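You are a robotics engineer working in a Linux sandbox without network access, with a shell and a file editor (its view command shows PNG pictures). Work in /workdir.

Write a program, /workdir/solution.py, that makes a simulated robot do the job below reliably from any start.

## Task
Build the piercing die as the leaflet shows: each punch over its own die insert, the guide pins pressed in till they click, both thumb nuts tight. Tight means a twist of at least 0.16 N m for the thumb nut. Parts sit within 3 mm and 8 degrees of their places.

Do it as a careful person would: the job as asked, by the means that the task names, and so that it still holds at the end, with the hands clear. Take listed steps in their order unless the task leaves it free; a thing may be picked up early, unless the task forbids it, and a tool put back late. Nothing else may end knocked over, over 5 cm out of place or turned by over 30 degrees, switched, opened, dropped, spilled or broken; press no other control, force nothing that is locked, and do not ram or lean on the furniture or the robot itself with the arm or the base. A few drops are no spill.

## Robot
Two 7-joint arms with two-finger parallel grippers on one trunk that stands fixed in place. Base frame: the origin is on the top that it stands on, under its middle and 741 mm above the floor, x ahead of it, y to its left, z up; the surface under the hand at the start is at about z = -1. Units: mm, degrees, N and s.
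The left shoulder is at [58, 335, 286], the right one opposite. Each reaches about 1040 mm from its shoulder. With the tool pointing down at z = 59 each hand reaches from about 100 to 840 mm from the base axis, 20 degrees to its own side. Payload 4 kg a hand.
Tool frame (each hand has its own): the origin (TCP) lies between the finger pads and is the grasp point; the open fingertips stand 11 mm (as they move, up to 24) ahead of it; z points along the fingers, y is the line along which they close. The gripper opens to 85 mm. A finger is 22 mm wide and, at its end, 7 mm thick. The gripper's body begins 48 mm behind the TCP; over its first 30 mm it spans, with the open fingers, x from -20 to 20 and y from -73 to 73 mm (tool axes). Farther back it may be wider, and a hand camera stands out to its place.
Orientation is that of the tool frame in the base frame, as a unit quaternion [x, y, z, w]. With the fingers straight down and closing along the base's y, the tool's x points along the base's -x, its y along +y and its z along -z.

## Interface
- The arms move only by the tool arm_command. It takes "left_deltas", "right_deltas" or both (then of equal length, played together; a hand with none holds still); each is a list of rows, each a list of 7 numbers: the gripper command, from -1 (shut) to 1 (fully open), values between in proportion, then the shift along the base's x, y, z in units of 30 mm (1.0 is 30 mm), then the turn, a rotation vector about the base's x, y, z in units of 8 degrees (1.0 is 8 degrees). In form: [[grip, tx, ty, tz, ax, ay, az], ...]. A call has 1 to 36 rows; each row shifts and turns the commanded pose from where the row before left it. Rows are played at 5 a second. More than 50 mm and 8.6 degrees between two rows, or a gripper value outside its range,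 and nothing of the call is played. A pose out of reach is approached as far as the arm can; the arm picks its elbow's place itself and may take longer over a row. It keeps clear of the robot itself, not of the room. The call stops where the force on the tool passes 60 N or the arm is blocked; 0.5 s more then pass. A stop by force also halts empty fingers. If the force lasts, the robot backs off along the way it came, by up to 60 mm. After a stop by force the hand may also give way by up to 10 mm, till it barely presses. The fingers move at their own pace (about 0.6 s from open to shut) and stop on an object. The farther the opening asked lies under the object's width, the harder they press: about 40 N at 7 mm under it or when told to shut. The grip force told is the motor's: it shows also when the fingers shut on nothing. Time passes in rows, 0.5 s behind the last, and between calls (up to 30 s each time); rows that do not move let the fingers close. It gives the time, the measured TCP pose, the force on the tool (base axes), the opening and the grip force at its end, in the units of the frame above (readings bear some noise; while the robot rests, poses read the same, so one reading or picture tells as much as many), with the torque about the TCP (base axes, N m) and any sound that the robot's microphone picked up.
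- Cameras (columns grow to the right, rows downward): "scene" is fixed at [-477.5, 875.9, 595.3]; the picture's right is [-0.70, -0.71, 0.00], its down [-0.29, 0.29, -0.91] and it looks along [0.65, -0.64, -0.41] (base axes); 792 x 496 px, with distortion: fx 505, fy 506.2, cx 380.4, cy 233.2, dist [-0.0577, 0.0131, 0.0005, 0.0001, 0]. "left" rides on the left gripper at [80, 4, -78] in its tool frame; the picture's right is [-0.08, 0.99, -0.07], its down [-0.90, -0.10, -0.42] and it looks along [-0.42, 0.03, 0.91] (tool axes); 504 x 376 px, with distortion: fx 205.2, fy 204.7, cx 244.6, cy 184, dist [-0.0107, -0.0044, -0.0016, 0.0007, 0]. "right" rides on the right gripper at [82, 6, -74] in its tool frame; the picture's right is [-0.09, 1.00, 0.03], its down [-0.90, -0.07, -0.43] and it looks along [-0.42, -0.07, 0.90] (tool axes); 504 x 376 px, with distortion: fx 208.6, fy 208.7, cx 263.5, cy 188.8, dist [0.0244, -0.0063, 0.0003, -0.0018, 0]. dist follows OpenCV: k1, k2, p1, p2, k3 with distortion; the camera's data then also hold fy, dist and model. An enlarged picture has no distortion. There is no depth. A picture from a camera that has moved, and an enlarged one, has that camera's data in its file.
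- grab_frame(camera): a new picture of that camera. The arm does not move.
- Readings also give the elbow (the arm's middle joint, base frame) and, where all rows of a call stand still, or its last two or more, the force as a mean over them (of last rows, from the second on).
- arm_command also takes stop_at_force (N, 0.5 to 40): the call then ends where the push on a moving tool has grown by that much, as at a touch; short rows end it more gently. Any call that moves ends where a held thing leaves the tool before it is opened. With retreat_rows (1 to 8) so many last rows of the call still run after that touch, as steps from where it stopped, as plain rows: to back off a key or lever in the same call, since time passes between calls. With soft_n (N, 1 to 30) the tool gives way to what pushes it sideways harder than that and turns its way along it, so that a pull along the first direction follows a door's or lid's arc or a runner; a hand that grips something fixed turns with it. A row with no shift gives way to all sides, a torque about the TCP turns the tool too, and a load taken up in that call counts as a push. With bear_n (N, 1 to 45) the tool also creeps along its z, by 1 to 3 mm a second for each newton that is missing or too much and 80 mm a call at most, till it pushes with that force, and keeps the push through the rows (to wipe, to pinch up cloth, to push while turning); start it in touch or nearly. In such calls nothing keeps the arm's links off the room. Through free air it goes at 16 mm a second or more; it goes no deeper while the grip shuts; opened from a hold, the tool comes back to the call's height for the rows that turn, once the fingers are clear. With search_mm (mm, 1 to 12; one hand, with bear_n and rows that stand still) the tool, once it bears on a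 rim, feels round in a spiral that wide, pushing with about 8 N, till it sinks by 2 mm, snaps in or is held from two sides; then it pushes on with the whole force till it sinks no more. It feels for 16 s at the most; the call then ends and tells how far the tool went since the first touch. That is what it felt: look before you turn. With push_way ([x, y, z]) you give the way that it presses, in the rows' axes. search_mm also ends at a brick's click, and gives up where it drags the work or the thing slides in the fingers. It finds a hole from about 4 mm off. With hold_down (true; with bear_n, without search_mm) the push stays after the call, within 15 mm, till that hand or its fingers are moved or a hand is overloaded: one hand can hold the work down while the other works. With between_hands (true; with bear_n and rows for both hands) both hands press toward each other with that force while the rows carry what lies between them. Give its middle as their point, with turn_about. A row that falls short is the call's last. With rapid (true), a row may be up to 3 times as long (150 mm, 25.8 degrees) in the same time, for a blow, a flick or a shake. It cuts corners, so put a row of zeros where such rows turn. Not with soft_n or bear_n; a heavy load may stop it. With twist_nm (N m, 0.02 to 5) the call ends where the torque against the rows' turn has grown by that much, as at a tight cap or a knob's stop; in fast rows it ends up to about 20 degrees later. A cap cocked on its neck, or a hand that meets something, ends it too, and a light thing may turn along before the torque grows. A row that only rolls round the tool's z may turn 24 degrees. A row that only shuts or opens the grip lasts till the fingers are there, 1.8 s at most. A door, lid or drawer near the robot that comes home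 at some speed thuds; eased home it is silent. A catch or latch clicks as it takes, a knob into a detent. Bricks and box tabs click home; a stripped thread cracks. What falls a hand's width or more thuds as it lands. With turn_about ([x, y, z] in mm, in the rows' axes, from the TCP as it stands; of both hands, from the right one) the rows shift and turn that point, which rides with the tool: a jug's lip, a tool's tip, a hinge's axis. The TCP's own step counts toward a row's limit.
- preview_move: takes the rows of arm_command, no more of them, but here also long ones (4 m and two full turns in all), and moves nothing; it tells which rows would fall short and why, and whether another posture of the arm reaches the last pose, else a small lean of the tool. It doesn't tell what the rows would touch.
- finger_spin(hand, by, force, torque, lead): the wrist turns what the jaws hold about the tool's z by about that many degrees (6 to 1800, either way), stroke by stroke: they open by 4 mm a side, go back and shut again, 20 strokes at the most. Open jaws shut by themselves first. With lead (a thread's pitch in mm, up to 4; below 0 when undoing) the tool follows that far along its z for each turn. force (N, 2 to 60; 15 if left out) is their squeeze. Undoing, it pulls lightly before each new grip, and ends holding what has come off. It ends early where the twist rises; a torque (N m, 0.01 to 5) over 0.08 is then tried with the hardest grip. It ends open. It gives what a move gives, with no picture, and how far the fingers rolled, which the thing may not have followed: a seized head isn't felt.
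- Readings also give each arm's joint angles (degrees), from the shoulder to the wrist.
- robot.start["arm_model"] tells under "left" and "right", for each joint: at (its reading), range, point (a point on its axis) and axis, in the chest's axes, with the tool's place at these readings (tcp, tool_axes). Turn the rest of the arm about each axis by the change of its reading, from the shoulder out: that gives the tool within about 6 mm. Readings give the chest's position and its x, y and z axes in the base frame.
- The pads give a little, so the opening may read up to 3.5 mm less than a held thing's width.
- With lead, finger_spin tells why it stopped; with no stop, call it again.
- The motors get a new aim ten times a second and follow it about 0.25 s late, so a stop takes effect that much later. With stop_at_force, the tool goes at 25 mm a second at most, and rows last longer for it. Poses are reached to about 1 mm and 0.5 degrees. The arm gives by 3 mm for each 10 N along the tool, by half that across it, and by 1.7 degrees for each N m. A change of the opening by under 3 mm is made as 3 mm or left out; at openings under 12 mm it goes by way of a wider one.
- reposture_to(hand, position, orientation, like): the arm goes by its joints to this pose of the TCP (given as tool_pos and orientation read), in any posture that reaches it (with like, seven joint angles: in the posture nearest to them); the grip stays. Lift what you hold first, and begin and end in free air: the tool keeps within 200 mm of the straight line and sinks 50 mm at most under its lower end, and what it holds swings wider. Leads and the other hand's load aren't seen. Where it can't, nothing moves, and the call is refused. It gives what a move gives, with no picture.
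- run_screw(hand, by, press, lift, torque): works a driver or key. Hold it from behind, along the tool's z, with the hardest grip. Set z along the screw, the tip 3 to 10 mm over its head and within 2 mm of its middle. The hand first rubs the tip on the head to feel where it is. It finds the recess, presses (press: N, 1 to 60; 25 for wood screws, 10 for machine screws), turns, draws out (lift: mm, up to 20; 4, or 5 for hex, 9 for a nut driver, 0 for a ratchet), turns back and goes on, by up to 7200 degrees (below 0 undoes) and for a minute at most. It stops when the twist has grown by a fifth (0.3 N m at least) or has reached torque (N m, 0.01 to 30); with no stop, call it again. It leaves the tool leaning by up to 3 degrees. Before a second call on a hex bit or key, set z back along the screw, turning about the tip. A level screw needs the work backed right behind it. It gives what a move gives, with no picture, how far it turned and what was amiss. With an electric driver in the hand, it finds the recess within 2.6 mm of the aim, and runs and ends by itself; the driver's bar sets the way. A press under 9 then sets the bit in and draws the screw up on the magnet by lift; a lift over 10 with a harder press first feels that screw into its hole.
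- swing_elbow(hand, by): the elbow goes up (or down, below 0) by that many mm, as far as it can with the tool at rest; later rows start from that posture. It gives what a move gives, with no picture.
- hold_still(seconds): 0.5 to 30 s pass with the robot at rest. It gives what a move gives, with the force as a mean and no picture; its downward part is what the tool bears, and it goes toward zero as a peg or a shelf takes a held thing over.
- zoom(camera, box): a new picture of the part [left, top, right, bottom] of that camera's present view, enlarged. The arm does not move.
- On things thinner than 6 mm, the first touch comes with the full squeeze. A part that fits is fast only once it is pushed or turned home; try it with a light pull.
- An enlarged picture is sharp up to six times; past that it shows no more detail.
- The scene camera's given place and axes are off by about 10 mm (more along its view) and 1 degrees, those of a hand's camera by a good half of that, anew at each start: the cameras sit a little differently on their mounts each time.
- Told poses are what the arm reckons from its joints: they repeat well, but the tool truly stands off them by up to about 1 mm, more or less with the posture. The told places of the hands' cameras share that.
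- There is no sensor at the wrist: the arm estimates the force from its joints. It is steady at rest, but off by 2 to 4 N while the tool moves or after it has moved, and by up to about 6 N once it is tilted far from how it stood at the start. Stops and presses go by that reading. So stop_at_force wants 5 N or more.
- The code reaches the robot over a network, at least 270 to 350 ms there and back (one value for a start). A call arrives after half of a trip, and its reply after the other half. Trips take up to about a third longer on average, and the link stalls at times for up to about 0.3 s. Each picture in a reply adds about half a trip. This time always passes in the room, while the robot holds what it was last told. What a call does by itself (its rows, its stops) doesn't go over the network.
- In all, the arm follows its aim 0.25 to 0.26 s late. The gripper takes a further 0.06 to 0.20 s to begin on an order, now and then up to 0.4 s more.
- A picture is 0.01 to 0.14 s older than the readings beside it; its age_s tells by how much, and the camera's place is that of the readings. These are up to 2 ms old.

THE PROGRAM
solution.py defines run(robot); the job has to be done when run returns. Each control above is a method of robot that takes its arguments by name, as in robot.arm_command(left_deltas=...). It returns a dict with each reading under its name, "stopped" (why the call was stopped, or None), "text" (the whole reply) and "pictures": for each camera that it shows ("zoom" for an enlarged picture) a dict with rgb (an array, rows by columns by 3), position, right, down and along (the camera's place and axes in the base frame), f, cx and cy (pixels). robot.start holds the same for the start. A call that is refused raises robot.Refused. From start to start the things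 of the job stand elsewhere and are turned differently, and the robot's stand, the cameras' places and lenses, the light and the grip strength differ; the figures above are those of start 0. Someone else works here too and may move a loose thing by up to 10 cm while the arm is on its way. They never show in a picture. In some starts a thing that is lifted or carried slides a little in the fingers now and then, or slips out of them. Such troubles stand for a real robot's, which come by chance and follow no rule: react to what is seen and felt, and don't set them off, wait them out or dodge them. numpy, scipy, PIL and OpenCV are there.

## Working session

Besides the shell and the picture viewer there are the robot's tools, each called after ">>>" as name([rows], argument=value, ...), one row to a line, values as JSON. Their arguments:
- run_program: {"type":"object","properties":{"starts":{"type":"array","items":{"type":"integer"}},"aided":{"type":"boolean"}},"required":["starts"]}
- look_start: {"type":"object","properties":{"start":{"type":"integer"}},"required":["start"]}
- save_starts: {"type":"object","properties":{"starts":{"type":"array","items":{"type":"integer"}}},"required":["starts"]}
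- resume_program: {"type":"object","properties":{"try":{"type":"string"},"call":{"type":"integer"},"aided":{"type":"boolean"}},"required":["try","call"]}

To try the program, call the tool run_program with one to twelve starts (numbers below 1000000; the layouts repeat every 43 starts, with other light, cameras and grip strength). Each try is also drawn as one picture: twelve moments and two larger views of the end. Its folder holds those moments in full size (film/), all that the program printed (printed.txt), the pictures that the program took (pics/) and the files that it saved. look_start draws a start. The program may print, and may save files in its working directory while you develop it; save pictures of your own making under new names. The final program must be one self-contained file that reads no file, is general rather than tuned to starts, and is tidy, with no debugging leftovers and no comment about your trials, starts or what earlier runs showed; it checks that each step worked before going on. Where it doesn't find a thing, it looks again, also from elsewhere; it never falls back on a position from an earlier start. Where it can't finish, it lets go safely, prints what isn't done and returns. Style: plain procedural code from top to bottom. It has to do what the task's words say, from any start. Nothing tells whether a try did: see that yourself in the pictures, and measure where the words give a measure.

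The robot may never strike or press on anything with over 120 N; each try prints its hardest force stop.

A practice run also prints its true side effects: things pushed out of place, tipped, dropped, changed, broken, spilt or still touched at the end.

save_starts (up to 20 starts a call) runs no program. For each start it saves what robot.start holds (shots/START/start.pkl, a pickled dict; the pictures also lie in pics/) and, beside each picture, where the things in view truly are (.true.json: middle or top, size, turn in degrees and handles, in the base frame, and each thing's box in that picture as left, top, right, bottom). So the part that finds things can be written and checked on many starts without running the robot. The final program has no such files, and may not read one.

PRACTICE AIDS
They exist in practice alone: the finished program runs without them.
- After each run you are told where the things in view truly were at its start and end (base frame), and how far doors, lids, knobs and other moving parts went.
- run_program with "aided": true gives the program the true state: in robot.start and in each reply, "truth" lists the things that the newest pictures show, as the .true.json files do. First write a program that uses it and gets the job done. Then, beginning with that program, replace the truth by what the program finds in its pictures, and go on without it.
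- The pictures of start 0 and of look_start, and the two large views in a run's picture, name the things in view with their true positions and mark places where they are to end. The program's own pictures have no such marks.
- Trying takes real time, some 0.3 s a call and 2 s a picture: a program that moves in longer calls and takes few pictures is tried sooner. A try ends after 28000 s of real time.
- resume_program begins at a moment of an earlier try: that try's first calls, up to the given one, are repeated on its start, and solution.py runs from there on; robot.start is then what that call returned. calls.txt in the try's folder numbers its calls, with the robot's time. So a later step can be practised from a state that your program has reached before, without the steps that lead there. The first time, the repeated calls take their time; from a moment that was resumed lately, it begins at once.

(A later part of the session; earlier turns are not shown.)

```bash
cd /workdir; python dev/an.py '022*'; cat src/j_task.py
```

```text
022_start10 seek@145 | guide pin: set_aside@280 refused@315 | spacer: SLIP@432 no_travel@432 no_line_up@432 retry@434 seek@434 | thumb nut: set_aside@735 set_aside@755 SLIP@768 no_travel@768 no_line_up@768 retry@770 seek@770 set_aside@796 retry@800 set_aside@800 set_aside@818 STOP(the left forearm leant on something, up to 42 N stopped in row 7 (left)@822 set_aside@825 set_aside@843 set_aside@848 SLIP@859 seek@861 retry@891 set_aside@891 set_aside@897 set_aside@917 set_aside@923 set_aside@942 | END cpu 834 MB 214 built 17
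022_start13 seek@145 | guide pin: set_aside@283 set_aside@353 | holder plate: set_aside@558 retry@591 no_recheck@596 retry@596 seek@596 set_aside@622 | backing plate: SLIP@804 retry@806 seek@806 | thumb nut: set_aside@854 set_aside@905 SLIP@917 no_travel@917 seek@919 set_aside@945 SLIP@957 no_travel@957 seek@959 retry@989 set_aside@989 set_aside@1015 set_aside@1036 set_aside@1062 SLIP@1086 seek@1088 retry@1117 set_aside@1117 set_aside@1133 set_aside@1150 set_aside@1155 set_aside@1173 set_aside@1179 | END cpu 841 MB 212 built 18
022_start16 seek@145 | guide pin: refused@331 | thumb nut: set_aside@710 | END cpu 141 MB 205 built 19
022_start2 seek@146 | guide pin: set_aside@293 set_aside@314 refused@349 | large punch: set_aside@587 | END cpu 169 MB 208 built 19
022_start4 seek@146 | guide pin: set_aside@298 set_aside@357 | END cpu 130 MB 210 built 19
022_start8 seek@145 | guide pin: set_aside@270 SLIP@285 no_travel@285 seek@287 set_aside@352 | holder plate: no_shoe@574 | square punch: SLIP@625 retry@627 seek@627 no_travel@690 no_line_up@690 retry@727 retry@730 set_aside@730 | thumb nut: set_aside@877 set_aside@934 no_recheck@939 seek@939 set_aside@968 | END cpu 231 MB 215 built 19


# ---------------------------------------------------------------- handling one part

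def drop_stale(views):
    """Forgets the loose parts in whose place the views show bare ground."""
    parts, STATE['loose'] = STATE['loose'], []
    masks = [foreground(view) for view in views]
    for part in parts:
        points = apply(part['pose'], skin(part['kind']) * (0.8, 0.8, 0.95))
        labels = np.array([labels_at(mask, points[None]) for mask in masks])
        if (labels == 1).sum() < (labels > 1).sum() + 0.4 * len(points):
            STATE['loose'].append(part)


def relocated(body, views, riders=(), hiding=()):
    """A large flat body where the views show it now, or None; riders are given in its own frame.

    It takes plenty of evidence to believe that the body has been moved far.
    """
    def fitted(guess, reaches):
        others = [moved(guess['pose'], rider) for rider in riders] + list(hiding)
        return fit(guess, views, reaches, others, slack=(5, 5, 1, 0.01, 0.01, 3))
    seen = fitted(body, (3, 2, 1.5, 1, 0.7))
    for x, y in product((-2, 2), repeat=2):
        seen = max(seen, fitted(moved(shift(x, y), body), (2, 1.5, 1, 0.7)), key=lambda other: other['match'])
    if seen['length'] > 300 and seen['match'] < 0.45:
        guesses = [dict(body, pose=body['pose'] @ turn(z=yaw)) for yaw in range(-45, 46, 3)]
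        for guess in search(guesses, views[:4], (120, 120), 4)[:2]:
            far = fitted(guess, (5, 3, 2, 1.5, 1, 0.7))
            if far['match'] > seen['match'] and far['match'] * far['length'] > 420:
                seen = far
    return seen if seen['length'] > 120 and seen['match'] > (0.4 if seen['length'] > 300 else 0.6) else None


def review(views):
    """Brings up to date what is known of the shoe, the boards and the loose parts."""
    locate_shoe(sorted(views, key=lambda view: distance_to(STATE['shoe'], place_of(view))))
    for k, board in enumerate(STATE['fixtures'][:2]):
        over = [view for view in views if distance_to(board, place_of(view) * (1, 1, 0)) < 60]
        seen = over and relocated(board, over, hiding=near(scene(board), place_of(board), 220))
        if seen and seen['match'] > 0.5 and np.abs(step_between(board['pose'], seen['pose'])).max() > 1.5:
            STATE['fixtures'][k] = seen
    drop_stale(views)


def seek():
    """Looks for missing parts: closely where there are leads, then over the whole table, each time less choosy."""
    for least, xs, first in ((0.5, (210, 430), 470), (0.45, (150, 330, 500), 590), (0.33, (), 0)):
        for x, y, _ in STATE['leads'][:3]:
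            offsets = ((60, 70), (-40, 0), (60, -70)) if missing_kinds() else ()
            if views := [view for dx, dy in offsets for view in scan(x + dx, y + dy, 320)]:
                review(views)
                find_parts(views, missing_kinds(), (max(x - 180, -30), y - 220), (x + 180, y + 220), least)
        STATE['leads'] = []
        if missing_kinds() and (views := survey(xs=xs, first=first)):
            review(views)
            STATE['leads'] = find_all_parts(views)


def locate_shoe(views, hiding=()):
    """Brings the shoe's place up to date; tells whether the views show it."""
    seen = relocated(STATE['shoe'], views, STATE['built'], hiding)
    STATE['shoe'] = seen or STATE['shoe']
    return bool(seen)


def refound(part, views, others):
    """A loose part as close views show it, at about the place where it was."""
    seen = refine(part, views, others, (2.5, 1.5, 1, 0.6, 0.4))
    if seen['match'] < 0.7:
        for guess in search([part, grounded(levelled(part) or part)], views[:1], (12, 12), 1):
            seen = max(seen, refine(guess, views, others, (1.5, 1, 0.6, 0.4)), key=lambda body: body['match'])
    return seen


def recheck(part, views):
    """Brings a loose part's pose up to date, also as to which end is which; one that is gone leaves a lead."""
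    others = near(scene(part), place_of(part), 70)
    seen = refound(part, views, others)
    if not SHAPES[part['kind']]['flips']:
        other_way = refound(dict(seen, pose=seen['pose'] @ turn(x=180)), views, others)
        seen = max(seen, other_way,
                   key=lambda body: (body['match'] - 0.4 + 0.02 * body['pose'][2, 2] + 0.02 * (body is seen)) * body['length'])
    if seen['match'] > 0.4:
        part.update(seen)
        return True
    doubt(part)
    return False


def let_go(hand):
    """Opens a little and draws back."""
    set_grip(hand, min(85, opening(hand) + 8))
    rise(hand, HOVER)
    STATE['held'] = None


def pick_up(part, target):
    """Takes hold of a part so that it can go to the target. Returns the plan for that, or None."""
    views = []
    for _ in range(4):
        plan = plan_move(part['kind'], access_here(part), target)
        if not plan:
            return None
        hand, tool = plan['hand'], plan['source'] @ plan['grip']
        above = over(tool, HOVER)
        if views and np.abs(step_between(tool_pose(hand), above)).max() < 8:
            break
        if not travel(hand, above):
            return None
        set_grip(hand, min(85, plan['width'] + 30))
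        views = [look_at(hand, part, 14)]
        if not recheck(part, views):
            return None
    else:
        return None
    part['pose'], STATE['grip'][hand] = plan['source'], plan['width'] + plan['gap']
    follow(hand, [over(tool, 22)], stride=10, rest=1)
    feel(hand, tool, 8, stride=3)
    reached = has_reached(hand, tool)
    if not recheck(part, views + [look_at(hand, part, 8)]) or not reached:
        follow(hand, [above], stride=20)
        return None
    follow(hand, [shift(*(part['pose'] - plan['source'])[:2, 3]) @ tool])
    set_grip(hand, 0)
    nominal = np.linalg.inv(plan['grip'])
    offset = step_between(nominal, np.linalg.inv(tool_pose(hand)) @ part['pose']) * (1, 0, 1, 0, 1, 0)
    STATE['held'] = dict(kind=part['kind'], width=plan['width'], pose=nudged(nominal, offset), taken=nudged(nominal, offset))
    STATE['leads'] = [place_of(part)]
    forget(part)
    if holding(hand):
        rise(hand, HOVER)
    if holding(hand):
        return plan
    STATE['failed'][hand].append(tool)
    let_go(hand)
    return None


def in_hand(hand):
    return moved(tool_pose(hand), STATE['held'])


def check_grip(hand):
    """Looks how the part sits between the fingers, where it may have slid. Tells whether it is still there."""
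    if not holding(hand):
        return False
    held = STATE['held']
    view = moved(np.linalg.inv(tool_pose(hand)), look_at(hand, in_hand(hand), 10))
    firm = fit(dict(held, pose=held['taken']), [view], (1, 0.6, 0.4, 0.3), slack=(0.6, 0.3, 0.3, 0.2, 0.5, 0.3))
    starts = [nudged(held['pose'], np.array([x, 0, z, 0, 0, 0]))
              for x, z in ((0, 0), (-2, 0), (2, 0), (-4.5, 0), (4.5, 0), (0, 5))]
    slid = max((fit(dict(held, pose=pose), [view], (4, 3, 2, 1.5, 1, 0.6, 0.4, 0.3), slack=(8, 0.3, 8, 0.2, 20, 0.3))
                for pose in starts), key=lambda body: body['match'])
    # The distance from the camera shows only in the part's size, so a change of it counts as far as others go with it.
    ray, slide = unit(place_of(held) - place_of(view)), place_of(slid) - held['taken'][:3, 3]
    likely, doubt = 0.5 + slide @ slide - (slide @ ray) ** 2, (33 / held['width']) ** 2
    slid = moved(shift(*-ray * (slide @ ray) * doubt / (doubt + likely)), slid)
    STATE['held'] = dict(slid, taken=slid['pose']) if min(1, slid['match']) > firm['match'] + 0.1 else firm
    return holding(hand)


def tool_to_put(target):
    """The tool pose that brings the held part to the target."""
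    return target @ np.linalg.inv(STATE['held']['pose'])


def lose(hand):
    """Notes that the part has left the fingers."""
    STATE['leads'].insert(0, place_of(in_hand(hand)))
    let_go(hand)


def set_down(hand):
    """Lowers the held part until it rests on something, and lets go."""
    if gap_under(in_hand(hand)) > 3:
        feel(hand, shift(z=-gap_under(in_hand(hand)) - 2) @ STATE['aim'][hand], 6, stride=4)
    STATE['loose'].append(in_hand(hand))
    let_go(hand)


def put_down(hand, targets):
    """Takes the held part to the first of the resting poses that it can get to."""
    for target in targets:
        if holding(hand) and all(travel(hand, over(tool_to_put(target), height)) and check_grip(hand)
                                 for height in (HOVER, HOVER - 8)):
            feel(hand, shift(z=-2) @ tool_to_put(target), 6, stride=3)
            break
    if holding(hand):
        set_down(hand)
    else:
        lose(hand)


def set_aside(part, seat=None, limit=np.inf):
    """Moves a part to a free spot; tells whether there was a way to try that costs less than the limit."""
    spot = access_to_spot(part, seat, limit)
    plan = spot and pick_up(part, spot)
    if plan:
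        put_down(plan['hand'], [plan['target'], plan['source']])
    return bool(spot)


def shove(part):
    """Pushes a part that cannot be gripped a little way along; tells whether there was a way to try."""
    hand, tool, way = plan_shove(part)
    if hand and travel(hand, over(tool, HOVER)):
        set_grip(hand, 0)
        feel(hand, tool, 8, stride=3)
        if is_at(hand, tool):
            feel(hand, shift(*way) @ tool, 8, stride=3, tries=2)
        STATE['failed'][hand].append(tool)
        rise(hand, HOVER)
        set_grip(hand, 60)
        STATE['leads'] = [place_of(part) + way]
        forget(part)
    return bool(hand)


def make_room(part, seat):
    """Gets a part out of a place from which it cannot go to its seat, if need be by moving what is next to it."""
    neighbours = sorted(near(STATE['loose'], place_of(part), 45), key=lambda other: distance_to(other, place_of(part)))
    if not (set_aside(part, seat) or any(set_aside(other) for other in neighbours[1:]) or shove(part)):
        doubt(part)


# ---------------------------------------------------------------- building

def look_at_shoe(hand):
    return locate_shoe([look_at(hand, STATE['shoe'], 20)], [in_hand(hand)] if STATE['held'] else [])


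def height_over(hand, target):
    return place_of(in_hand(hand))[2] - (STATE['shoe']['pose'] @ target)[2, 3]


def line_up(hand, target, lift):
    """Brings the held part straight over its target (shoe frame), by sight; a hidden shoe is looked at from beside."""
    sighted = False
    for extra in (25, 6, 6, 6):
        goal = shift(z=lift + extra) @ tool_to_put(STATE['shoe']['pose'] @ target)
        if not (travel(hand, goal) and check_grip(hand)):
            return False
        sighted = look_at_shoe(hand) or sighted or any(
            travel(hand, shift(z=100) @ goal @ shift(y=y)) and look_at_shoe(hand) for y in (70, -70))
        if not sighted:
            return False
        goal = shift(z=lift + extra) @ tool_to_put(STATE['shoe']['pose'] @ target)
        if extra < 10 and is_at(hand, goal):
            follow(hand, [shift(z=-2) @ goal])
            return True
    return False


def lower(hand, target, enough):
    """Lowers the held part to its target, or to less than enough over it, feeling for the way where it is held up.

    Tells how high over the target it ends.
    """
    for way in (dict(soft_n=2), dict(search_mm=2), dict(search_mm=3.5), None):
        feel(hand, shift(z=-1 - height_over(hand, target)) @ STATE['aim'][hand], 9)
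        if not holding(hand) or height_over(hand, target) < enough or not way:
            break
        bear(hand, [10], **way)
        enough = max(enough, 2.3)
    return height_over(hand, target)


def seen_in_place(step, highest):
    """The part of a step as the busy hand sees it on its place or up to a height over it (shoe frame), or None."""
    hand = STATE['busy']
    look_at_shoe(hand)
    part = dict(kind=step[0], pose=STATE['shoe']['pose'] @ shift(*step[1]))
    guesses = [moved(shift(z=lift), part) for lift in np.arange(0, max(highest, 0) + 3, 2.5)]
    views = [look(hand, [apply(guess['pose'], skin(step[0])) for guess in guesses], 8)]
    best = max((fit(guess, views, (1.5, 1, 0.6, 0.4), die(), (0.15, 0.15, 3, 1.5, 1.5, 1.5)) for guess in guesses),
               key=lambda body: body['match'])
    return moved(np.linalg.inv(STATE['shoe']['pose']), best) if best['match'] > 0.4 else None


def press(part, forces):
    """Presses on a part (shoe frame) with the flat of the shut fingertips, toward its high side if it is cocked."""
    form = SHAPES[part['kind']]
    uphill = np.clip(30 * part['pose'][2, :2], -1, 1) * np.maximum(skin(part['kind'])[:, :2].max(0) - 8, 0) * 0.6
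    top = apply(STATE['shoe']['pose'] @ part['pose'], np.r_[uphill, form['top']])
    tools = np.array([pointing(top + fingertip(0) * UP, heading) for heading in range(0, 360, 15)])
    (cost, index), hand = min((roomiest(hand, shift(z=-4) @ tools, reluctance(hand, tools) + 4 * (hand != STATE['busy']),
                                        hand_hull(0), boxed(scene())), hand) for hand in HANDS)
    tool = np.linalg.inv(STATE['shoe']['pose']) @ tools[index]
    if np.isinf(cost) or not travel(hand, shift(z=HOVER) @ tools[index]) or not look_at_shoe(hand):
        return
    set_grip(hand, 0)
    tool = STATE['shoe']['pose'] @ tool
    if travel(hand, shift(z=6) @ tool):
        feel(hand, shift(z=-3) @ tool, 7, stride=1.5)
        bear(hand, forces, soft_n=2)
    rise(hand, 25)
    set_grip(hand, 60)


def bring_home(step, highest, clicks):
    """Presses on a part until it is seen in its place, a pin until it also clicks; tells whether it is there."""
    kind, place, entry = step
    seen = seen_in_place(step, highest)
    for forces in ((8, 14),) if entry else PRESS_FORCES:
        silent = kind == 'guide pin' and STATE['clicks'] == clicks
        if seen and (silent or place_of(seen)[2] > place[2] + (2 if entry else 1.3)) and abs(place[0]) < 70:
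            press(seen, forces)
            seen = seen_in_place(step, highest)
    if seen and abs(place_of(seen)[2] - place[2]) > 2.4:
        STATE['loose'].append(moved(STATE['shoe']['pose'], seen))
        return False
    return bool(seen)


def spin(hand, by, calls, **options):
    """Turns the nut between the fingers, in so many calls at most; gives the reason for a stop and the degrees rolled."""
    rolled = 0
    for _ in range(calls):
        reply = call('finger_spin', hand=hand, by=by, lead=NUT_LEAD * by / abs(by), **options)
        STATE['aim'][hand], STATE['grip'][hand] = tool_pose(hand), opening(hand)
        rolled += abs(reply.get('fingers rolled', 0))
        if reply['stopped']:
            break
    return reply['stopped'] or '', rolled


def screw_on(hand, step):
    """Sets the held nut on its stud and tells whether it ran down and got tight; if not, it is taken off again."""
    feel(hand, shift(z=-10) @ STATE['aim'][hand], 6, stride=1.2)
    total = 0
    for _ in range(2):
        reason, rolled = spin(hand, 1800, 5, torque=NUT_SNUG)
        total += rolled
        if opening(hand) < STATE['held']['width'] - 5:
            return False
        if 'torque asked for' in reason:
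            spin(hand, 90, 2, torque=NUT_FIRM)
            seen = seen_in_place(step, 10)
            if place_of(seen)[2] < step[1][2] + (4 if total > NUT_RUN else 2) if seen else total > NUT_RUN:
                return True
    spin(hand, -1800, 5)
    set_grip(hand, 0)
    return False


def put_in(plan, step):
    """Takes the held part so far into its place that it is guided there; tells whether that worked."""
    kind, _, entry = step
    hand, target = plan['hand'], np.linalg.inv(STATE['shoe']['pose']) @ plan['target']
    lift = entry - SHAPES[kind]['foot'] - target[2, 3]
    enough, guided = (2, max(2.3, lift - 20)) if entry else (max(1, lift - 3.5), max(2.3, lift - 3.5))
    for _ in range(3):
        if line_up(hand, target, lift):
            if screw_on(hand, step) if kind == 'thumb nut' else lower(hand, target, enough) < guided:
                return True
        if not holding(hand):
            return False
        rise(hand, max(0, lift + 10 - height_over(hand, target)))
    STATE['failed'][hand].append(tool_pose(hand))
    return False


def fit_part(part, step, seat):
    """One try at putting a loose part in its place; tells whether it is there now."""
    plan, clicks = pick_up(part, seat), STATE['clicks']
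    if not plan:
        return False
    if not put_in(plan, step):
        put_down(plan['hand'], [plan['source']])
        return False
    highest = height_over(plan['hand'], shift(*step[1]))
    lose(plan['hand'])
    return step[0] == 'thumb nut' or bring_home(step, highest, clicks)


def do_step(step):
    """Keeps at one step of the leaflet until its part is in place; whatever else lies on the shoe is taken off first."""
    kind, STATE['failed'] = step[0], {hand: [] for hand in HANDS}
    for attempt in range(14):
        if kind in missing_kinds():
            seek()
        parts = [part for part in STATE['loose'] if part['kind'] == kind]
        if not parts:
            raise RuntimeError(f'no {kind} was found')
        part = min(parts, key=lambda part: distance_to(STATE['shoe'], place_of(part)))
        strays = [other for other in STATE['loose'] if other is not part and is_over_shoe(other)]
        seat = access_to_seat(part, step)
        if strays:
            make_room(strays[0], None)
        elif not (plan := plan_move(kind, access_here(part), seat)):
            make_room(part, seat)
        elif plan['cost'] > 27 and attempt < 6 and set_aside(part, seat, plan['cost'] - 2):
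            continue
        elif fit_part(part, step, seat):
            STATE['built'].append(dict(kind=kind, pose=shift(*step[1])))
            return
    raise RuntimeError(f'the {kind} would not go into its place')


def stand_clear():
    """Sets down whatever is still held and takes the hands away from the work."""
    try:
        if STATE['busy'] and holding(STATE['busy']):
            set_down(STATE['busy'])
        park()
    except (RuntimeError, STATE['robot'].Refused) as trouble:
        print(f'The hands may not be clear: {trouble}.')


def run(robot):
    cv2.setNumThreads(1)
    STATE.update(robot=robot, readings=dict(robot.start), grip=dict.fromkeys(HANDS, 85), cameras={}, busy=None, held=None,
                 clicks=0, table=0.0, shoe=None, fixtures=[], loose=[], built=[], leads=[], doubted=[],
                 failed={hand: [] for hand in HANDS}, clutter=np.full(MAP_CELLS, np.inf))
    STATE['robot parts'] = [dict(kind='post', pose=shift())]
    STATE['aim'] = {hand: tool_pose(hand) for hand in HANDS}
    for hand in HANDS:
        picture = robot.start['pictures'][hand]
        told = np.linalg.inv(tool_pose(hand)) @ camera_pose(picture)
        STATE['cameras'][hand] = dict(told=told, mount=told, scale=1.0, f=picture['f'], centre=(picture['cx'], picture['cy']))
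        STATE['robot parts'].append(dict(kind='arm base', pose=shift(*SHOULDER[hand][:2])))
    try:
        explore()
        seek()
        for step in STEPS:
            do_step(step)
        print('The die is built.')
    except (RuntimeError, robot.Refused) as trouble:
        print(f'Stopped: {trouble}. Not fitted:', ', '.join(kind for kind, _, _ in STEPS[len(STATE['built']):]))
    finally:
        stand_clear()
```

```bash
cd /workdir; cat dev/lg.sh; grep -n "do_step (thumb" runs/022_start10/log.txt runs/022_start13/log.txt | cut -c1-150
```

```text
#!/bin/bash
# lg.sh run_start from to
awk -v a=${2:-0} -v b=${3:-99999} '$1+0>=a && $1+0<=b && $1 ~ /^[0-9]/ {$2=""; print}' /workdir/runs/$1/log.txt | sed -E "s/np.float64//g; s/array//g; s/stopped in row [0-9]+ \((left|right) hand\): //; s/the force on the tool changed by as much.*/TOUCH/; s/; the commanded pose.*//; s/the (left|right) tool went since the first touch/went/; s/'stop_at_force': /saf/; s/, / /g; s/ +/ /g; s/locate_shoe \((v[0-9]+)\) \(.*\) ->/shoe \1/; s/ t0.0//g; s/ M -?[0-9.]+ w/ w/; s/it sank and bears.*/SANK/; s/recheck <[^>]*>/recheck/" | grep -v "travel .* True\|> pick_up\|< lower\|> lower\|< press\|> line_up\|< line_up -> True\|< do_step" | cut -c1-${W:-170}
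runs/022_start10/log.txt:594: 735 1327.3 > do_step (thumb nut (-78 0 87) 89)
runs/022_start13/log.txt:677: 854 1632.3 > do_step (thumb nut (-78 0 87) 89)
runs/022_start13/log.txt:725: 905 1928.1 > do_step (thumb nut (78 0 87) 89)
```

```bash
cd /workdir; dev/lg.sh 022_start10 735 900 | cut -c1-165
```

```text
735 seen_in_place (backing plate (0 0 75.3) 89) 0.8 -> <backing plate [-0.0 0.3 75.3 t0.7 h-0.2] m0.85/515> TRUE [ 1. -1. -0.] t0
735 < fit_part -> True
735 > do_step (thumb nut (-78 0 87) 89)
735 > set_aside <thumb nut [316.4 437.5 18.2 h-107.6] m0.72/739> fn
735 access_to_spot <thumb nut [316.4 437.5 18.2 h-107.6] m0.72/739> fn inf -> fn cpu18
739 recheck (v739) -> True <thumb nut [316.7 437.0 18.2 h-102.5] m0.91/163>
741 . arm {saf8} [316.5 441.3 39.3] F [1.2 0.1 -0.3] w 41.5
742 recheck (v739 v742) -> True <thumb nut [316.8 437.2 18.2 h90.9] m0.88/325>
745 < pick_up -> <plan left c4.6 w29 gap12 grip[0.4 -0.0 21.3 t168.0 h-0.0] target[220.0 40.0 5.4 h-45.0]> cpu2
745 > put_down left ([220.0 40.0 5.4 h-45.0] [316.7 437.0 18.2 h92.5])
749 check_grip left -> True <thumb nut [0.6 0.2 21.4 t168.2 h-0.1] m0.87/102>
751 check_grip left -> True <thumb nut [0.5 0.2 21.4 t168.1 h-0.1] m0.88/100>
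752 . arm {saf6} [222.9 37.6 27.1] F [0.0 0.0 1.7] w 28.4 TOUCH
753 . arm {saf6} [223.0 37.5 27.1] F [-0.2 0.9 6.8] w 28.4
755 < put_down -> None
755 < set_aside -> True cpu21
755 > set_aside <thumb nut [220.1 40.2 6.0 t0.2 h-45.0] m0.88/100> fn 25.3
755 access_to_spot <thumb nut [220.1 40.2 6.0 t0.2 h-45.0] m0.88/100> fn 25.3 -> None cpu55
755 < set_aside -> False cpu55
755 > fit_part <thumb nut [220.1 40.2 6.0 t0.2 h-45.0] m0.88/100> (thumb nut (-78 0 87) 89) fn
761 recheck (v761) -> True <thumb nut [220.2 38.7 4.9 h-51.1] m0.84/165>
763 . arm {saf8} [220.3 38.8 23.6] F [-1.0 1.9 0.7] w 41.5
764 recheck (v761 v764) -> True <thumb nut [220.4 38.6 5.0 h75.6] m0.86/327>
767 < pick_up -> <plan right c26.6 w29 gap12 grip[0.0 -0.0 19.4 t180.0 h-0.0] target[222.1 255.0 107.9 h-57.9]> cpu1
768 . arm {} [220.4 38.0 176.4] F [-2.4 1.6 1.0] w 0.0 heard: thud the held thing left the tool
768 travel right [222.2 254.8 160.4 t179.9 h-57.9] -> False
768 < line_up -> False
768 > put_down right ([220.2 38.7 4.9 h68.8])
770 < put_down -> None
770 < fit_part -> False cpu1
770 > seek
796 locate_shoe (v773 v781 v790) -> True <shoe [279.5 205.7 20.7 h-41.2] m0.77/2344>
796 find_parts (v773 v781 v790) (thumb nut) (40.3 -182.3) (400.3 257.7) 0.5 -> () missing []
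796 < seek -> None cpu6
796 > set_aside <thumb nut [174.7 59.6 4.9 h0.7] m0.51/541> fn 26.7
796 access_to_spot <thumb nut [174.7 59.6 4.9 h0.7] m0.51/541> fn 26.7 -> None cpu49
796 < set_aside -> False cpu49
796 > fit_part <thumb nut [174.7 59.6 4.9 h0.7] m0.51/541> (thumb nut (-78 0 87) 89) fn
800 recheck (v800) -> True <thumb nut [174.8 58.4 4.9 t180.0 h1.4] m0.75/270>
800 < pick_up -> None
800 < fit_part -> False
800 > set_aside <thumb nut [174.8 58.4 4.9 t180.0 h1.4] m0.75/270> fn
800 access_to_spot <thumb nut [174.8 58.4 4.9 t180.0 h1.4] m0.75/270> fn inf -> fn cpu48
802 recheck (v802) -> True <thumb nut [174.6 58.2 4.9 t180.0 h-2.4] m0.79/270>
804 . arm {saf8} [174.7 58.1 23.4] F [-1.7 -0.2 -0.2] w 41.2
805 recheck (v802 v805) -> True <thumb nut [174.6 58.2 4.9 t180.0 h-109.1] m0.77/532>
808 < pick_up -> <plan right c12.3 w29 gap12 grip[-0.0 -0.0 19.4 h180.0] target[380.0 -120.0 16.5 t180.0 h-105.0]> cpu3
808 > put_down right ([380.0 -120.0 16.5 t180.0 h-105.0] [174.6 58.2 4.9 t180.0 h-107.4])
812 check_grip right -> True <thumb nut [-0.1 -0.1 18.5 t0.1 h-180.0] m0.60/210>
814 check_grip right -> True <thumb nut [-0.0 -0.1 18.4 t0.1 h180.0] m0.63/211>
815 . arm {saf6} [379.3 -120.2 35.3] F [-1.6 0.0 1.0] w 28.4 TOUCH
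816 . arm {saf6} [379.7 -120.0 35.3] F [-1.0 0.2 0.1] w 28.4 TOUCH
818 < put_down -> None cpu1
818 < set_aside -> True cpu52
818 > set_aside <thumb nut [379.6 -120.0 16.9 t179.8 h-104.9] m0.63/211> fn
818 access_to_spot <thumb nut [379.6 -120.0 16.9 t179.8 h-104.9] m0.63/211> fn inf -> fn cpu54
822 . arm {} [391.1 -108.9 82.4] F [-1.7 2.9 1.1] w 36.8 the left forearm leant on something up to 42 N the arm was blocked
823 . arm {saf8} [390.7 -110.7 74.3] F [0.2 4.8 0.8] w 36.8
825 recheck (v825) -> True <thumb nut [379.8 -118.7 16.0 t180.0 h-104.9] m0.74/273>
825 < pick_up -> None cpu3
825 < set_aside -> True cpu57
825 > set_aside <thumb nut [379.8 -118.7 16.0 t180.0 h-104.9] m0.74/273> fn
825 access_to_spot <thumb nut [379.8 -118.7 16.0 t180.0 h-104.9] m0.74/273> fn inf -> fn cpu54
830 recheck (v830) -> True <thumb nut [378.6 -117.6 16.0 t180.0 h-104.8] m0.70/267>
832 . arm {saf8} [378.2 -117.6 35.6] F [-0.3 -0.5 -0.4] w 41.5
833 recheck (v830 v833) -> True <thumb nut [379.0 -118.4 17.8 t179.8 h118.9] m0.81/538>
836 < pick_up -> <plan left c10.7 w29 gap12 grip[-0.0 -0.0 19.4 h180.0] target[380.0 -120.0 16.5 t180.0 h120.0]> cpu3
836 > put_down left ([380.0 -120.0 16.5 t180.0 h120.0] [378.6 -117.6 16.0 t180.0 h120.2])
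837 check_grip left -> True <thumb nut [0.5 0.4 18.0 t0.6 h-179.9] m0.76/214>
839 check_grip left -> True <thumb nut [0.1 0.2 17.9 t0.5 h-179.9] m0.72/216>
840 . arm {saf6} [380.3 -119.4 35.5] F [0.1 1.3 1.1] w 29.6 TOUCH
841 . arm {saf6} [380.2 -119.2 35.5] F [-0.3 1.8 0.2] w 29.6 TOUCH
843 < put_down -> None cpu1
843 < set_aside -> True cpu58
843 > set_aside <thumb nut [380.0 -119.2 17.6 t179.8 h120.1] m0.72/216> fn
843 access_to_spot <thumb nut [380.0 -119.2 17.6 t179.8 h120.1] m0.72/216> fn inf -> fn cpu56
848 recheck (v848) -> True <thumb nut [380.7 -119.7 16.0 t180.0 h119.4] m0.82/271>
848 < pick_up -> None cpu3
848 < set_aside -> True cpu59
848 > set_aside <thumb nut [380.7 -119.7 16.0 t180.0 h119.4] m0.82/271> fn
848 access_to_spot <thumb nut [380.7 -119.7 16.0 t180.0 h119.4] m0.82/271> fn inf -> fn cpu53
853 recheck (v853) -> True <thumb nut [379.4 -118.8 16.0 t180.0 h119.2] m0.74/270>
855 . arm {saf8} [379.9 -118.8 35.4] F [0.1 -0.3 0.1] w 41.2
856 recheck (v853 v856) -> True <thumb nut [379.7 -119.5 18.0 t179.8 h116.1] m0.81/537>
859 . arm {} [380.1 -119.8 78.2] F [0.8 0.6 -0.7] w 0.0 the held thing left the tool
861 < pick_up -> None cpu3
861 < set_aside -> True cpu56
861 > seek
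887 locate_shoe (v865 v873 v881) -> True <shoe [279.6 204.8 20.0 h-41.2] m0.91/1064>
887 find_parts (v865 v873 v881) (thumb nut) (199.7 -339.5) (559.7 100.5) 0.5 -> () missing []
887 < seek -> None cpu2
887 > fit_part <thumb nut [380.7 -117.5 16.0 h0.1] m0.61/562> (thumb nut (-78 0 87) 89) fn
891 recheck (v891) -> True <thumb nut [380.0 -117.5 17.1 t179.3 h-0.3] m0.76/270>
891 < pick_up -> None
891 < fit_part -> False
891 > set_aside <thumb nut [380.0 -117.5 17.1 t179.3 h-0.3] m0.76/270> fn
891 access_to_spot <thumb nut [380.0 -117.5 17.1 t179.3 h-0.3] m0.76/270> fn inf -> fn cpu55
895 . arm {} [392.7 -107.9 72.4] F [-1.2 3.5 1.0] w 8.1 the left forearm leant on something up to 21 N
897 recheck (v897) -> True <thumb nut [380.8 -116.9 16.0 t180.0 h3.0] m0.81/274>
897 < pick_up -> None cpu4
897 < set_aside -> True cpu59
897 > set_aside <thumb nut [380.8 -116.9 16.0 t180.0 h3.0] m0.81/274> fn
897 access_to_spot <thumb nut [380.8 -116.9 16.0 t180.0 h3.0] m0.81/274> fn inf -> fn cpu54
```

```bash
cd /workdir; cat src/h_plan.py
```

```text
# ---------------------------------------------------------------- planning grips and ways

@lru_cache(64)
def hand_hull(width, gap=0):
    """Points all over the hand (tool frame) as it shuts by gap to width, each with the distance that it has to keep.

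    The corners of the pads come first.
    """
    boxes = [(box, 0.9, 100) for box in finger_boxes(width)[::5]]
    boxes += zip(finger_boxes(width + gap), (0.9, 1.5, 2.5, 2.5, 3) * 2, (5, 6, 9, 9, 11) * 2)
    link = np.linspace((0, width / 2 + 24.8, fingertip(width) - 51.5), (0, 55 + width / 12, -64 - width / 3.6), 6)[:4]
    boxes += [(((joint + (0, gap / 2, 0)) * (1, side, 1) + [(-13.5, -5, -5), (13.5, 5, 5)]), 2.5, 11)
              for joint in link for side in (1, -1)]
    boxes += [(box, 5, 14) for box in (((66, -24, -116), (102, 24, -73)), ((-57, -25, -122), (66, 25, -78)))]
    boxes += [(box, 10, 28) for box in (((-40, -40, -130), (40, 40, -82)), ((-45, -45, -170), (77, 45, -130)),
                                        ((-42, -42, -360), (42, 42, -170)))]
    return np.vstack([np.insert(box_points(*box, spacing), 3, margin, 1) for box, margin, spacing in boxes])


def boxed(bodies):
    """The bodies, each with the middle and the half sizes of a box around it."""
    skins = [apply(body['pose'], skin(body['kind'])) for body in bodies]
    return [(body, (points.max(0) + points.min(0)) / 2, np.ptp(points, axis=0) / 2) for body, points in zip(bodies, skins)]


def crowding(tools, hull, obstacles, comfort=0.3):
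    """A cost for each tool pose that grows as the hull comes close to anything; infinite if it touches."""
    x, y, z = np.moveaxis(tools[:, :3, :3] @ hull[:, :3].T + tools[:, :3, 3:], 1, 0)
    least, heed = hull[:, 3] / 3, 2 * hull[:, 3] + comfort
    rooms = [((z - STATE['table'] - least) / (heed - least)).min(1)]
    lowest = z - heed
    for body, middle, half in obstacles:
        i, j = np.nonzero(lowest < middle[2] + half[2])
        close = np.maximum(np.abs(x[i, j] - middle[0]) - half[0], np.abs(y[i, j] - middle[1]) - half[1]) < heed[j]
        if close.any():
            i, j = i[close], j[close]
            distances = distance_to(body, np.c_[x[i, j], y[i, j], z[i, j]]) - 3 * (body['kind'] == 'leaflet')
            rooms.append(np.ones(len(tools)))
            np.minimum.at(rooms[-1], i, (distances - least[j]) / (heed - least)[j])
    clutter = np.maximum(0, 1 - clutter_distance(np.stack([axis[:, ::5] for axis in (x, y, z)], -1)) / 20)
    return (np.where(np.array(rooms) > 0, 12 * np.maximum(0, 1 - np.array(rooms)) ** 2, np.inf).sum(0)
            + 6 * clutter.max(1) + 6 * clutter.mean(1))


def strain(hand, tools):
    """A cost for each tool pose that grows toward the ends of the joints and toward the other arm; infinite out of reach."""
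    joints = joints_for(hand, tools) * (SIDE[hand], 1, 1, 1, 1, 1, 1)
    slack = np.minimum(joints - JOINT_LOW, JOINT_HIGH - joints)
    apart = np.min([np.linalg.norm(tools[..., :2, :] @ (0, 0, -back, 1) - SHOULDER[hand][:2] * (1, -1), axis=-1)
                    for back in (0, HAND_LENGTH)], 0)
    return (np.where(slack > 0, 2 * np.exp(-np.abs(slack) / 8), np.inf).sum(-1) + np.abs(joints[..., 6]) / 300
            + np.maximum(0, 240 - apart) / 4)


def reluctance(hand, tools):
    """A small cost for each tool pose that is turned against the present one, a larger one if the like of it has failed."""
    costs = np.minimum(1, 4 * np.linalg.norm((tools - tool_pose(hand))[:, :3, :3], axis=(1, 2)))
    for failed in STATE['failed'][hand]:
        change = (tools - failed) ** 2
        costs += np.exp(-change[:, :2, 3].sum(1) / 40 ** 2) * (2 + 10 * np.exp(-2 * change[:, :3, :3].sum((1, 2))))
    return costs


def roomiest(hand, tools, costs, hull, obstacles):
    """Cost and index of the best of the tool poses to be come at from above; the cost is infinite if none will do."""
    costs = np.where((tools[:, 2, 2] < -0.45) & (np.abs(tools[:, 2, 1]) < 0.2), costs, np.inf)
    if (usable := np.isfinite(costs)).any():
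        costs[usable] += np.where(np.isfinite(crowding(tools[usable], hull[:16], obstacles)), 0, np.inf)
    if (usable := np.isfinite(costs)).any():
        costs[usable] += (1, 0.5) @ strain(hand, shift(z=[[0], [90]]) @ tools[usable])
    best = np.inf, 0
    for batch in np.array_split(np.argsort(costs), 1 + len(costs) // 6):
        total = costs[batch]
        for lift in (0, HOVER, 2 * HOVER) if is_overhung(tools[batch]).any() else (0, HOVER):
            batch, total = batch[total < best[0] - 0.2], total[total < best[0] - 0.2]
            if len(batch):
                total = total + crowding(over(tools[batch], lift), hull, obstacles)
        if len(batch):
            best = min(best, (total.min(), batch[total.argmin()]))
    return best


@lru_cache(None)
def grips(kind):
    """The ways to hold a part, best first: cost, width, extra opening, and the tool's pose in the part's frame."""
    form = SHAPES[kind]
    _, _, z0, z1, a, b, _ = form['solids'][0]
    upper = max(z1 - 5.7, (z0 + z1) / 2)
    leans = (12, 25) if 'plate' in kind else (12, 25, 38, 52, 65, 78, 90) + (105, 120, 135, 150, 165, 180) * (not form['flips'])
    across = [(0.09 * min(abs(lean), abs(abs(lean) - 90)), 2 * (b or a), (0, -3.5, 3.5, -6.5, 6.5),
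               shift(z=upper if abs(lean) <= 90 else z0 + z1 - upper) @ turn(z=spin) @ turn(x=180) @ turn(y=lean))
              for lean in (0, *leans, *np.negative(leans)) for spin in ((0, 180) if form['fold'] == 1 else (0,))]
    end_to_end = [(4, form['top'] - form['foot'], (0, -5, 5, -8.5, 8.5), turn(x=way)) for way in (90, -90)]
    found = [(cost + 0.3 * (6.5 - sink + abs(aside) + 12 - gap), width, gap, pose @ shift(aside, 0, sink - fingertip(width)))
             for cost, width, asides, pose in across + end_to_end if width < 60
             for aside, sink, gap in product(asides, (2.5, 4.5, 6.5), (12, 5))]
    return sorted(found, key=lambda grip: grip[0])


def alike(kind, poses):
    """All poses in which a part looks the same as in the given ones, along a new first axis."""
    form = SHAPES[kind]
    if not form['fold']:
        poses = poses @ turn(z=np.degrees(np.arctan2(poses[:, 2, 1], poses[:, 2, 0] + 0.01)))
    turns = turn(z=np.arange(0, 360, 360 / (form['fold'] or 24)))
    if form['flips']:
        turns = np.vstack([turns, turns @ turn(x=180)])
    return poses @ turns[:, None]


def access(part, poses, costs):
    """A function that tells, for a grip and a hand, the cost and the pose of the best of these poses of the part."""
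    kind = part['kind']
    obstacles = boxed(near(scene(part), poses[0, :3, 3], 150) + STATE['robot parts'])
    poses = alike(kind, poses)
    costs, poses = np.tile(costs, len(poses)), poses.reshape(-1, 4, 4)

    @lru_cache(None)
    def best_for(number, hand):
        _, width, gap, grip = grips(kind)[number]
        cost, index = roomiest(hand, poses @ grip, costs + reluctance(hand, poses @ grip), hand_hull(width, gap), obstacles)
        return cost, poses[index]
    return best_for


def access_here(part):
    return access(part, part['pose'][None], [0])


def access_to_seat(part, step):
    """A part may be let go somewhat over its place once it is guided, but the higher, the more it costs."""
    kind, place, entry = step
    guided = entry - place[2] - SHAPES[kind]['foot']
    rises = np.zeros(1) if kind == 'thumb nut' else np.arange(0, min(19, guided - 3.5), 3)
    best_for = access(part, STATE['shoe']['pose'] @ shift(*place) @ shift(z=rises), 12 * rises / guided)

    def square_on(number, hand):
        grip = grips(kind)[number][3]
        return best_for(number, hand) if np.allclose([*grip[:2, 3], grip[2, 2]], (0, 0, -1)) else (np.inf, None)
    return square_on if kind == 'thumb nut' else best_for


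def plan_move(kind, source, target):
    """The cheapest way to take a part from a source to a target (as given by access) in one grip, or None."""
    best, lowest = None, 75
    for (number, (cost, width, gap, grip)), hand in product(enumerate(grips(kind)), HANDS):
        if cost + 1.5 < lowest and cost + target(number, hand)[0] < lowest:
            total = cost + target(number, hand)[0] + source(number, hand)[0]
            if total < lowest:
                lowest = total
                best = dict(cost=total, hand=hand, width=width, gap=gap, grip=grip, source=source(number, hand)[1],
                            target=target(number, hand)[1])
    return best


def free_spots(part):
    """Points of the table or a board with much room around them, well within reach, best first."""
    grid = level_grid((220, -560), (520, 561), 20).reshape(-1, 3)
    grid[:, 2] = floor_at(grid + 14 * UP)
    room = np.min([distance_to(body, grid + 14 * UP) for body in scene(part) if SHAPES[body['kind']]['colour'] != 'wood']
                  + [clutter_distance(grid)], 0)
    around = grid[:, None] + box_points((-36, -36, 50), (36, 36, 50), 6)
    merits = np.minimum(room, 90) * (np.ptp(floor_at(around), axis=1) < 1) - np.abs(grid[:, 1]) / 15
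    spots = []
    while len(spots) < 4 and merits.max() > 10:
        spots.append(grid[merits.argmax()])
        merits *= np.linalg.norm(grid - spots[-1], axis=1) > 110
    return spots


def access_to_rests(part, poses, costs):
    """If the fingers would meet the table, a part may be let go just over it."""
    return access(part, np.vstack([poses, shift(z=4) @ poses]), np.r_[costs, np.add(costs, 6)])


def rests_at(part, spot, seat):
    """The poses in which a part can rest on a spot, and the cost from each to the seat, if need be by way of another."""
    kind, poses, costs = part['kind'], [], []
    for tilt in (0, 90, 180) if part['pose'][2, 2] < -0.3 else (0, 90):
        stopover = poses and access_to_rests(part, poses, 5 + np.array(costs) / 2)
        for body in resting(kind, spot + 0.5 * UP, [tilt], coarse=True):
            here = access(part, body['pose'][None], [0])
            onward = plan_move(kind, here, seat) or stopover and plan_move(kind, stopover, here) if seat else dict(cost=0)
            may_topple = tilt == 0 and ('punch' in kind or 'pin' in kind)
            if onward:
                poses.append(body['pose'])
                costs.append(onward['cost'] + 40 * may_topple)
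    return poses, costs


def access_to_spot(part, seat, limit):
    """Access to a free spot to which a part can be moved, turned so that it can best go on to its seat; or None."""
    here, best, lowest = access_here(part), None, limit
    for spot in free_spots(part):
        poses, costs = rests_at(part, spot, seat)
        plan = poses and plan_move(part['kind'], access_to_rests(part, poses, costs), here)
        if plan and plan['cost'] < lowest:
            best, lowest = dict(part, pose=plan['source']), plan['cost']
        if best and lowest < 40:
            break
    return best and access_to_rests(part, [shift(z=0.5 - gap_under(best)) @ best['pose']], [0])


def plan_shove(part):
    """How the shut fingers can best push a part toward more room: the hand, its first pose and its shift."""
    others = near(scene(part), place_of(part), 200) + STATE['robot parts']
    points, obstacles, hull = apply(part['pose'], skin(part['kind'])), boxed(others), hand_hull(0)
    core, plans = 0.7 * points + 0.3 * place_of(part), []
    for bearing, length, hand in product(range(0, 360, 15), (35, 55), HANDS):
        way = turn(z=bearing)[:3, 0]
        path = np.linspace(0, length * way, 5)[1:]
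        swept, end = core + 0.8 * path[:, None], place_of(part) + 0.8 * path[-1]
        toward_robot = any(distance_to(body, end) < min(60, distance_to(body, place_of(part))) for body in STATE['robot parts'])
        if toward_robot or min(distance_to(other, swept).min() for other in others) == 0 or clutter_distance(end) < 30:
            continue
        room = np.mean([min(distance_to(other, end + z * UP) for other in others) for z in (10, 80)])
        behind = place_of(part) + (((points - place_of(part)) @ way).min() - 14) * way
        tools = np.array([pointing((*behind[:2], points[:, 2].min() + 3 + 0.19 * abs(tilt)), bearing + heading, tilt)
                          @ shift(aside, 0, -fingertip(0)) for heading in range(0, 360, 90)
                          for tilt, aside in ((0, 0), (0, 5), (0, -5), (25, 0), (-25, 0), (45, 0), (-45, 0))])
        costs = strain(hand, shift(*path[-1]) @ tools) + reluctance(hand, tools) + 8 * tools[:, 2, 2] - room / 4 + length / 10
        for offset in path:
            if (usable := np.isfinite(costs)).any():
                costs[usable] += crowding(shift(*offset) @ tools[usable], hull, obstacles) / 2
        cost, index = roomiest(hand, tools, costs, hull, obstacles + boxed([part]))
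        plans.append((cost, hand, tools[index], path[-1]))
    plans = sorted((plan for plan in plans if np.isfinite(plan[0])), key=lambda plan: plan[0])
    for plan in plans[:8]:
        there = access(part, shift(*0.8 * plan[3]) @ part['pose'][None], [0])
        if plan_move(part['kind'], there, there):
            return plan[1:]
    return plans[0][1:] if plans else (None, None, None)


def raised(pose, height):
    return shift(z=max(0, STATE['table'] + height - pose[2, 3])) @ pose


def swing(hand, start, joints, end):
    """The poses that the tool passes when all joints turn evenly, from angles that hold at or under the start."""
    poses = tool_for(hand, np.linspace(joints, joints_for(hand, end), 30))
    return shift(*np.linspace((start - poses[0])[:3, 3], 0, 30).T) @ poses


def neutral(hand, bearing):
    """An easy pose high over the table, in a direction from the shoulder."""
    return shift(*SHOULDER[hand][:2]) @ turn(z=bearing) @ pointing((350, 0, 330), 0)


def plan_route(hand, goal):
    """The poses between which the arm swings by its joints, from above where it is to above the goal."""
    start, held = tool_pose(hand), STATE['held']
    hull = hand_hull(round(opening(hand)))
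    if held:
        hull = np.vstack([hull, np.insert(apply(held['pose'], skin(held['kind'])), 3, 3, 1)])
    obstacles, best, lowest = boxed(scene()), None, np.inf
    for detour, height in product((0, 1), range(100, 341, 40)):
        route = [raised(start, height), raised(goal, height)]
        if detour:
            route[1:1] = [neutral(hand, joints_for(hand, pose)[0]) for pose in route]
        cost = height / 60 + 4 * detour
        if cost > lowest or np.isinf(strain(hand, np.array(route[int(route[0][2, 3] == start[2, 3]):]))).any():
            continue
        for first, last in zip(route, route[1:]):
            joints = joint_angles(hand) if first is route[0] else joints_for(hand, first)
            cost += crowding(swing(hand, first, joints, last), hull, obstacles, 30).max()
        for low, high in ((start, route[0]), (goal, route[-1])):
            cost += crowding(np.linspace(low, high, 6), hull, boxed(STATE['robot parts'])).max()
        if cost < lowest:
            best, lowest = route, cost
    return best or [start, neutral(hand, joints_for(hand, start)[0]), neutral(hand, joints_for(hand, goal)[0]), goal]
```

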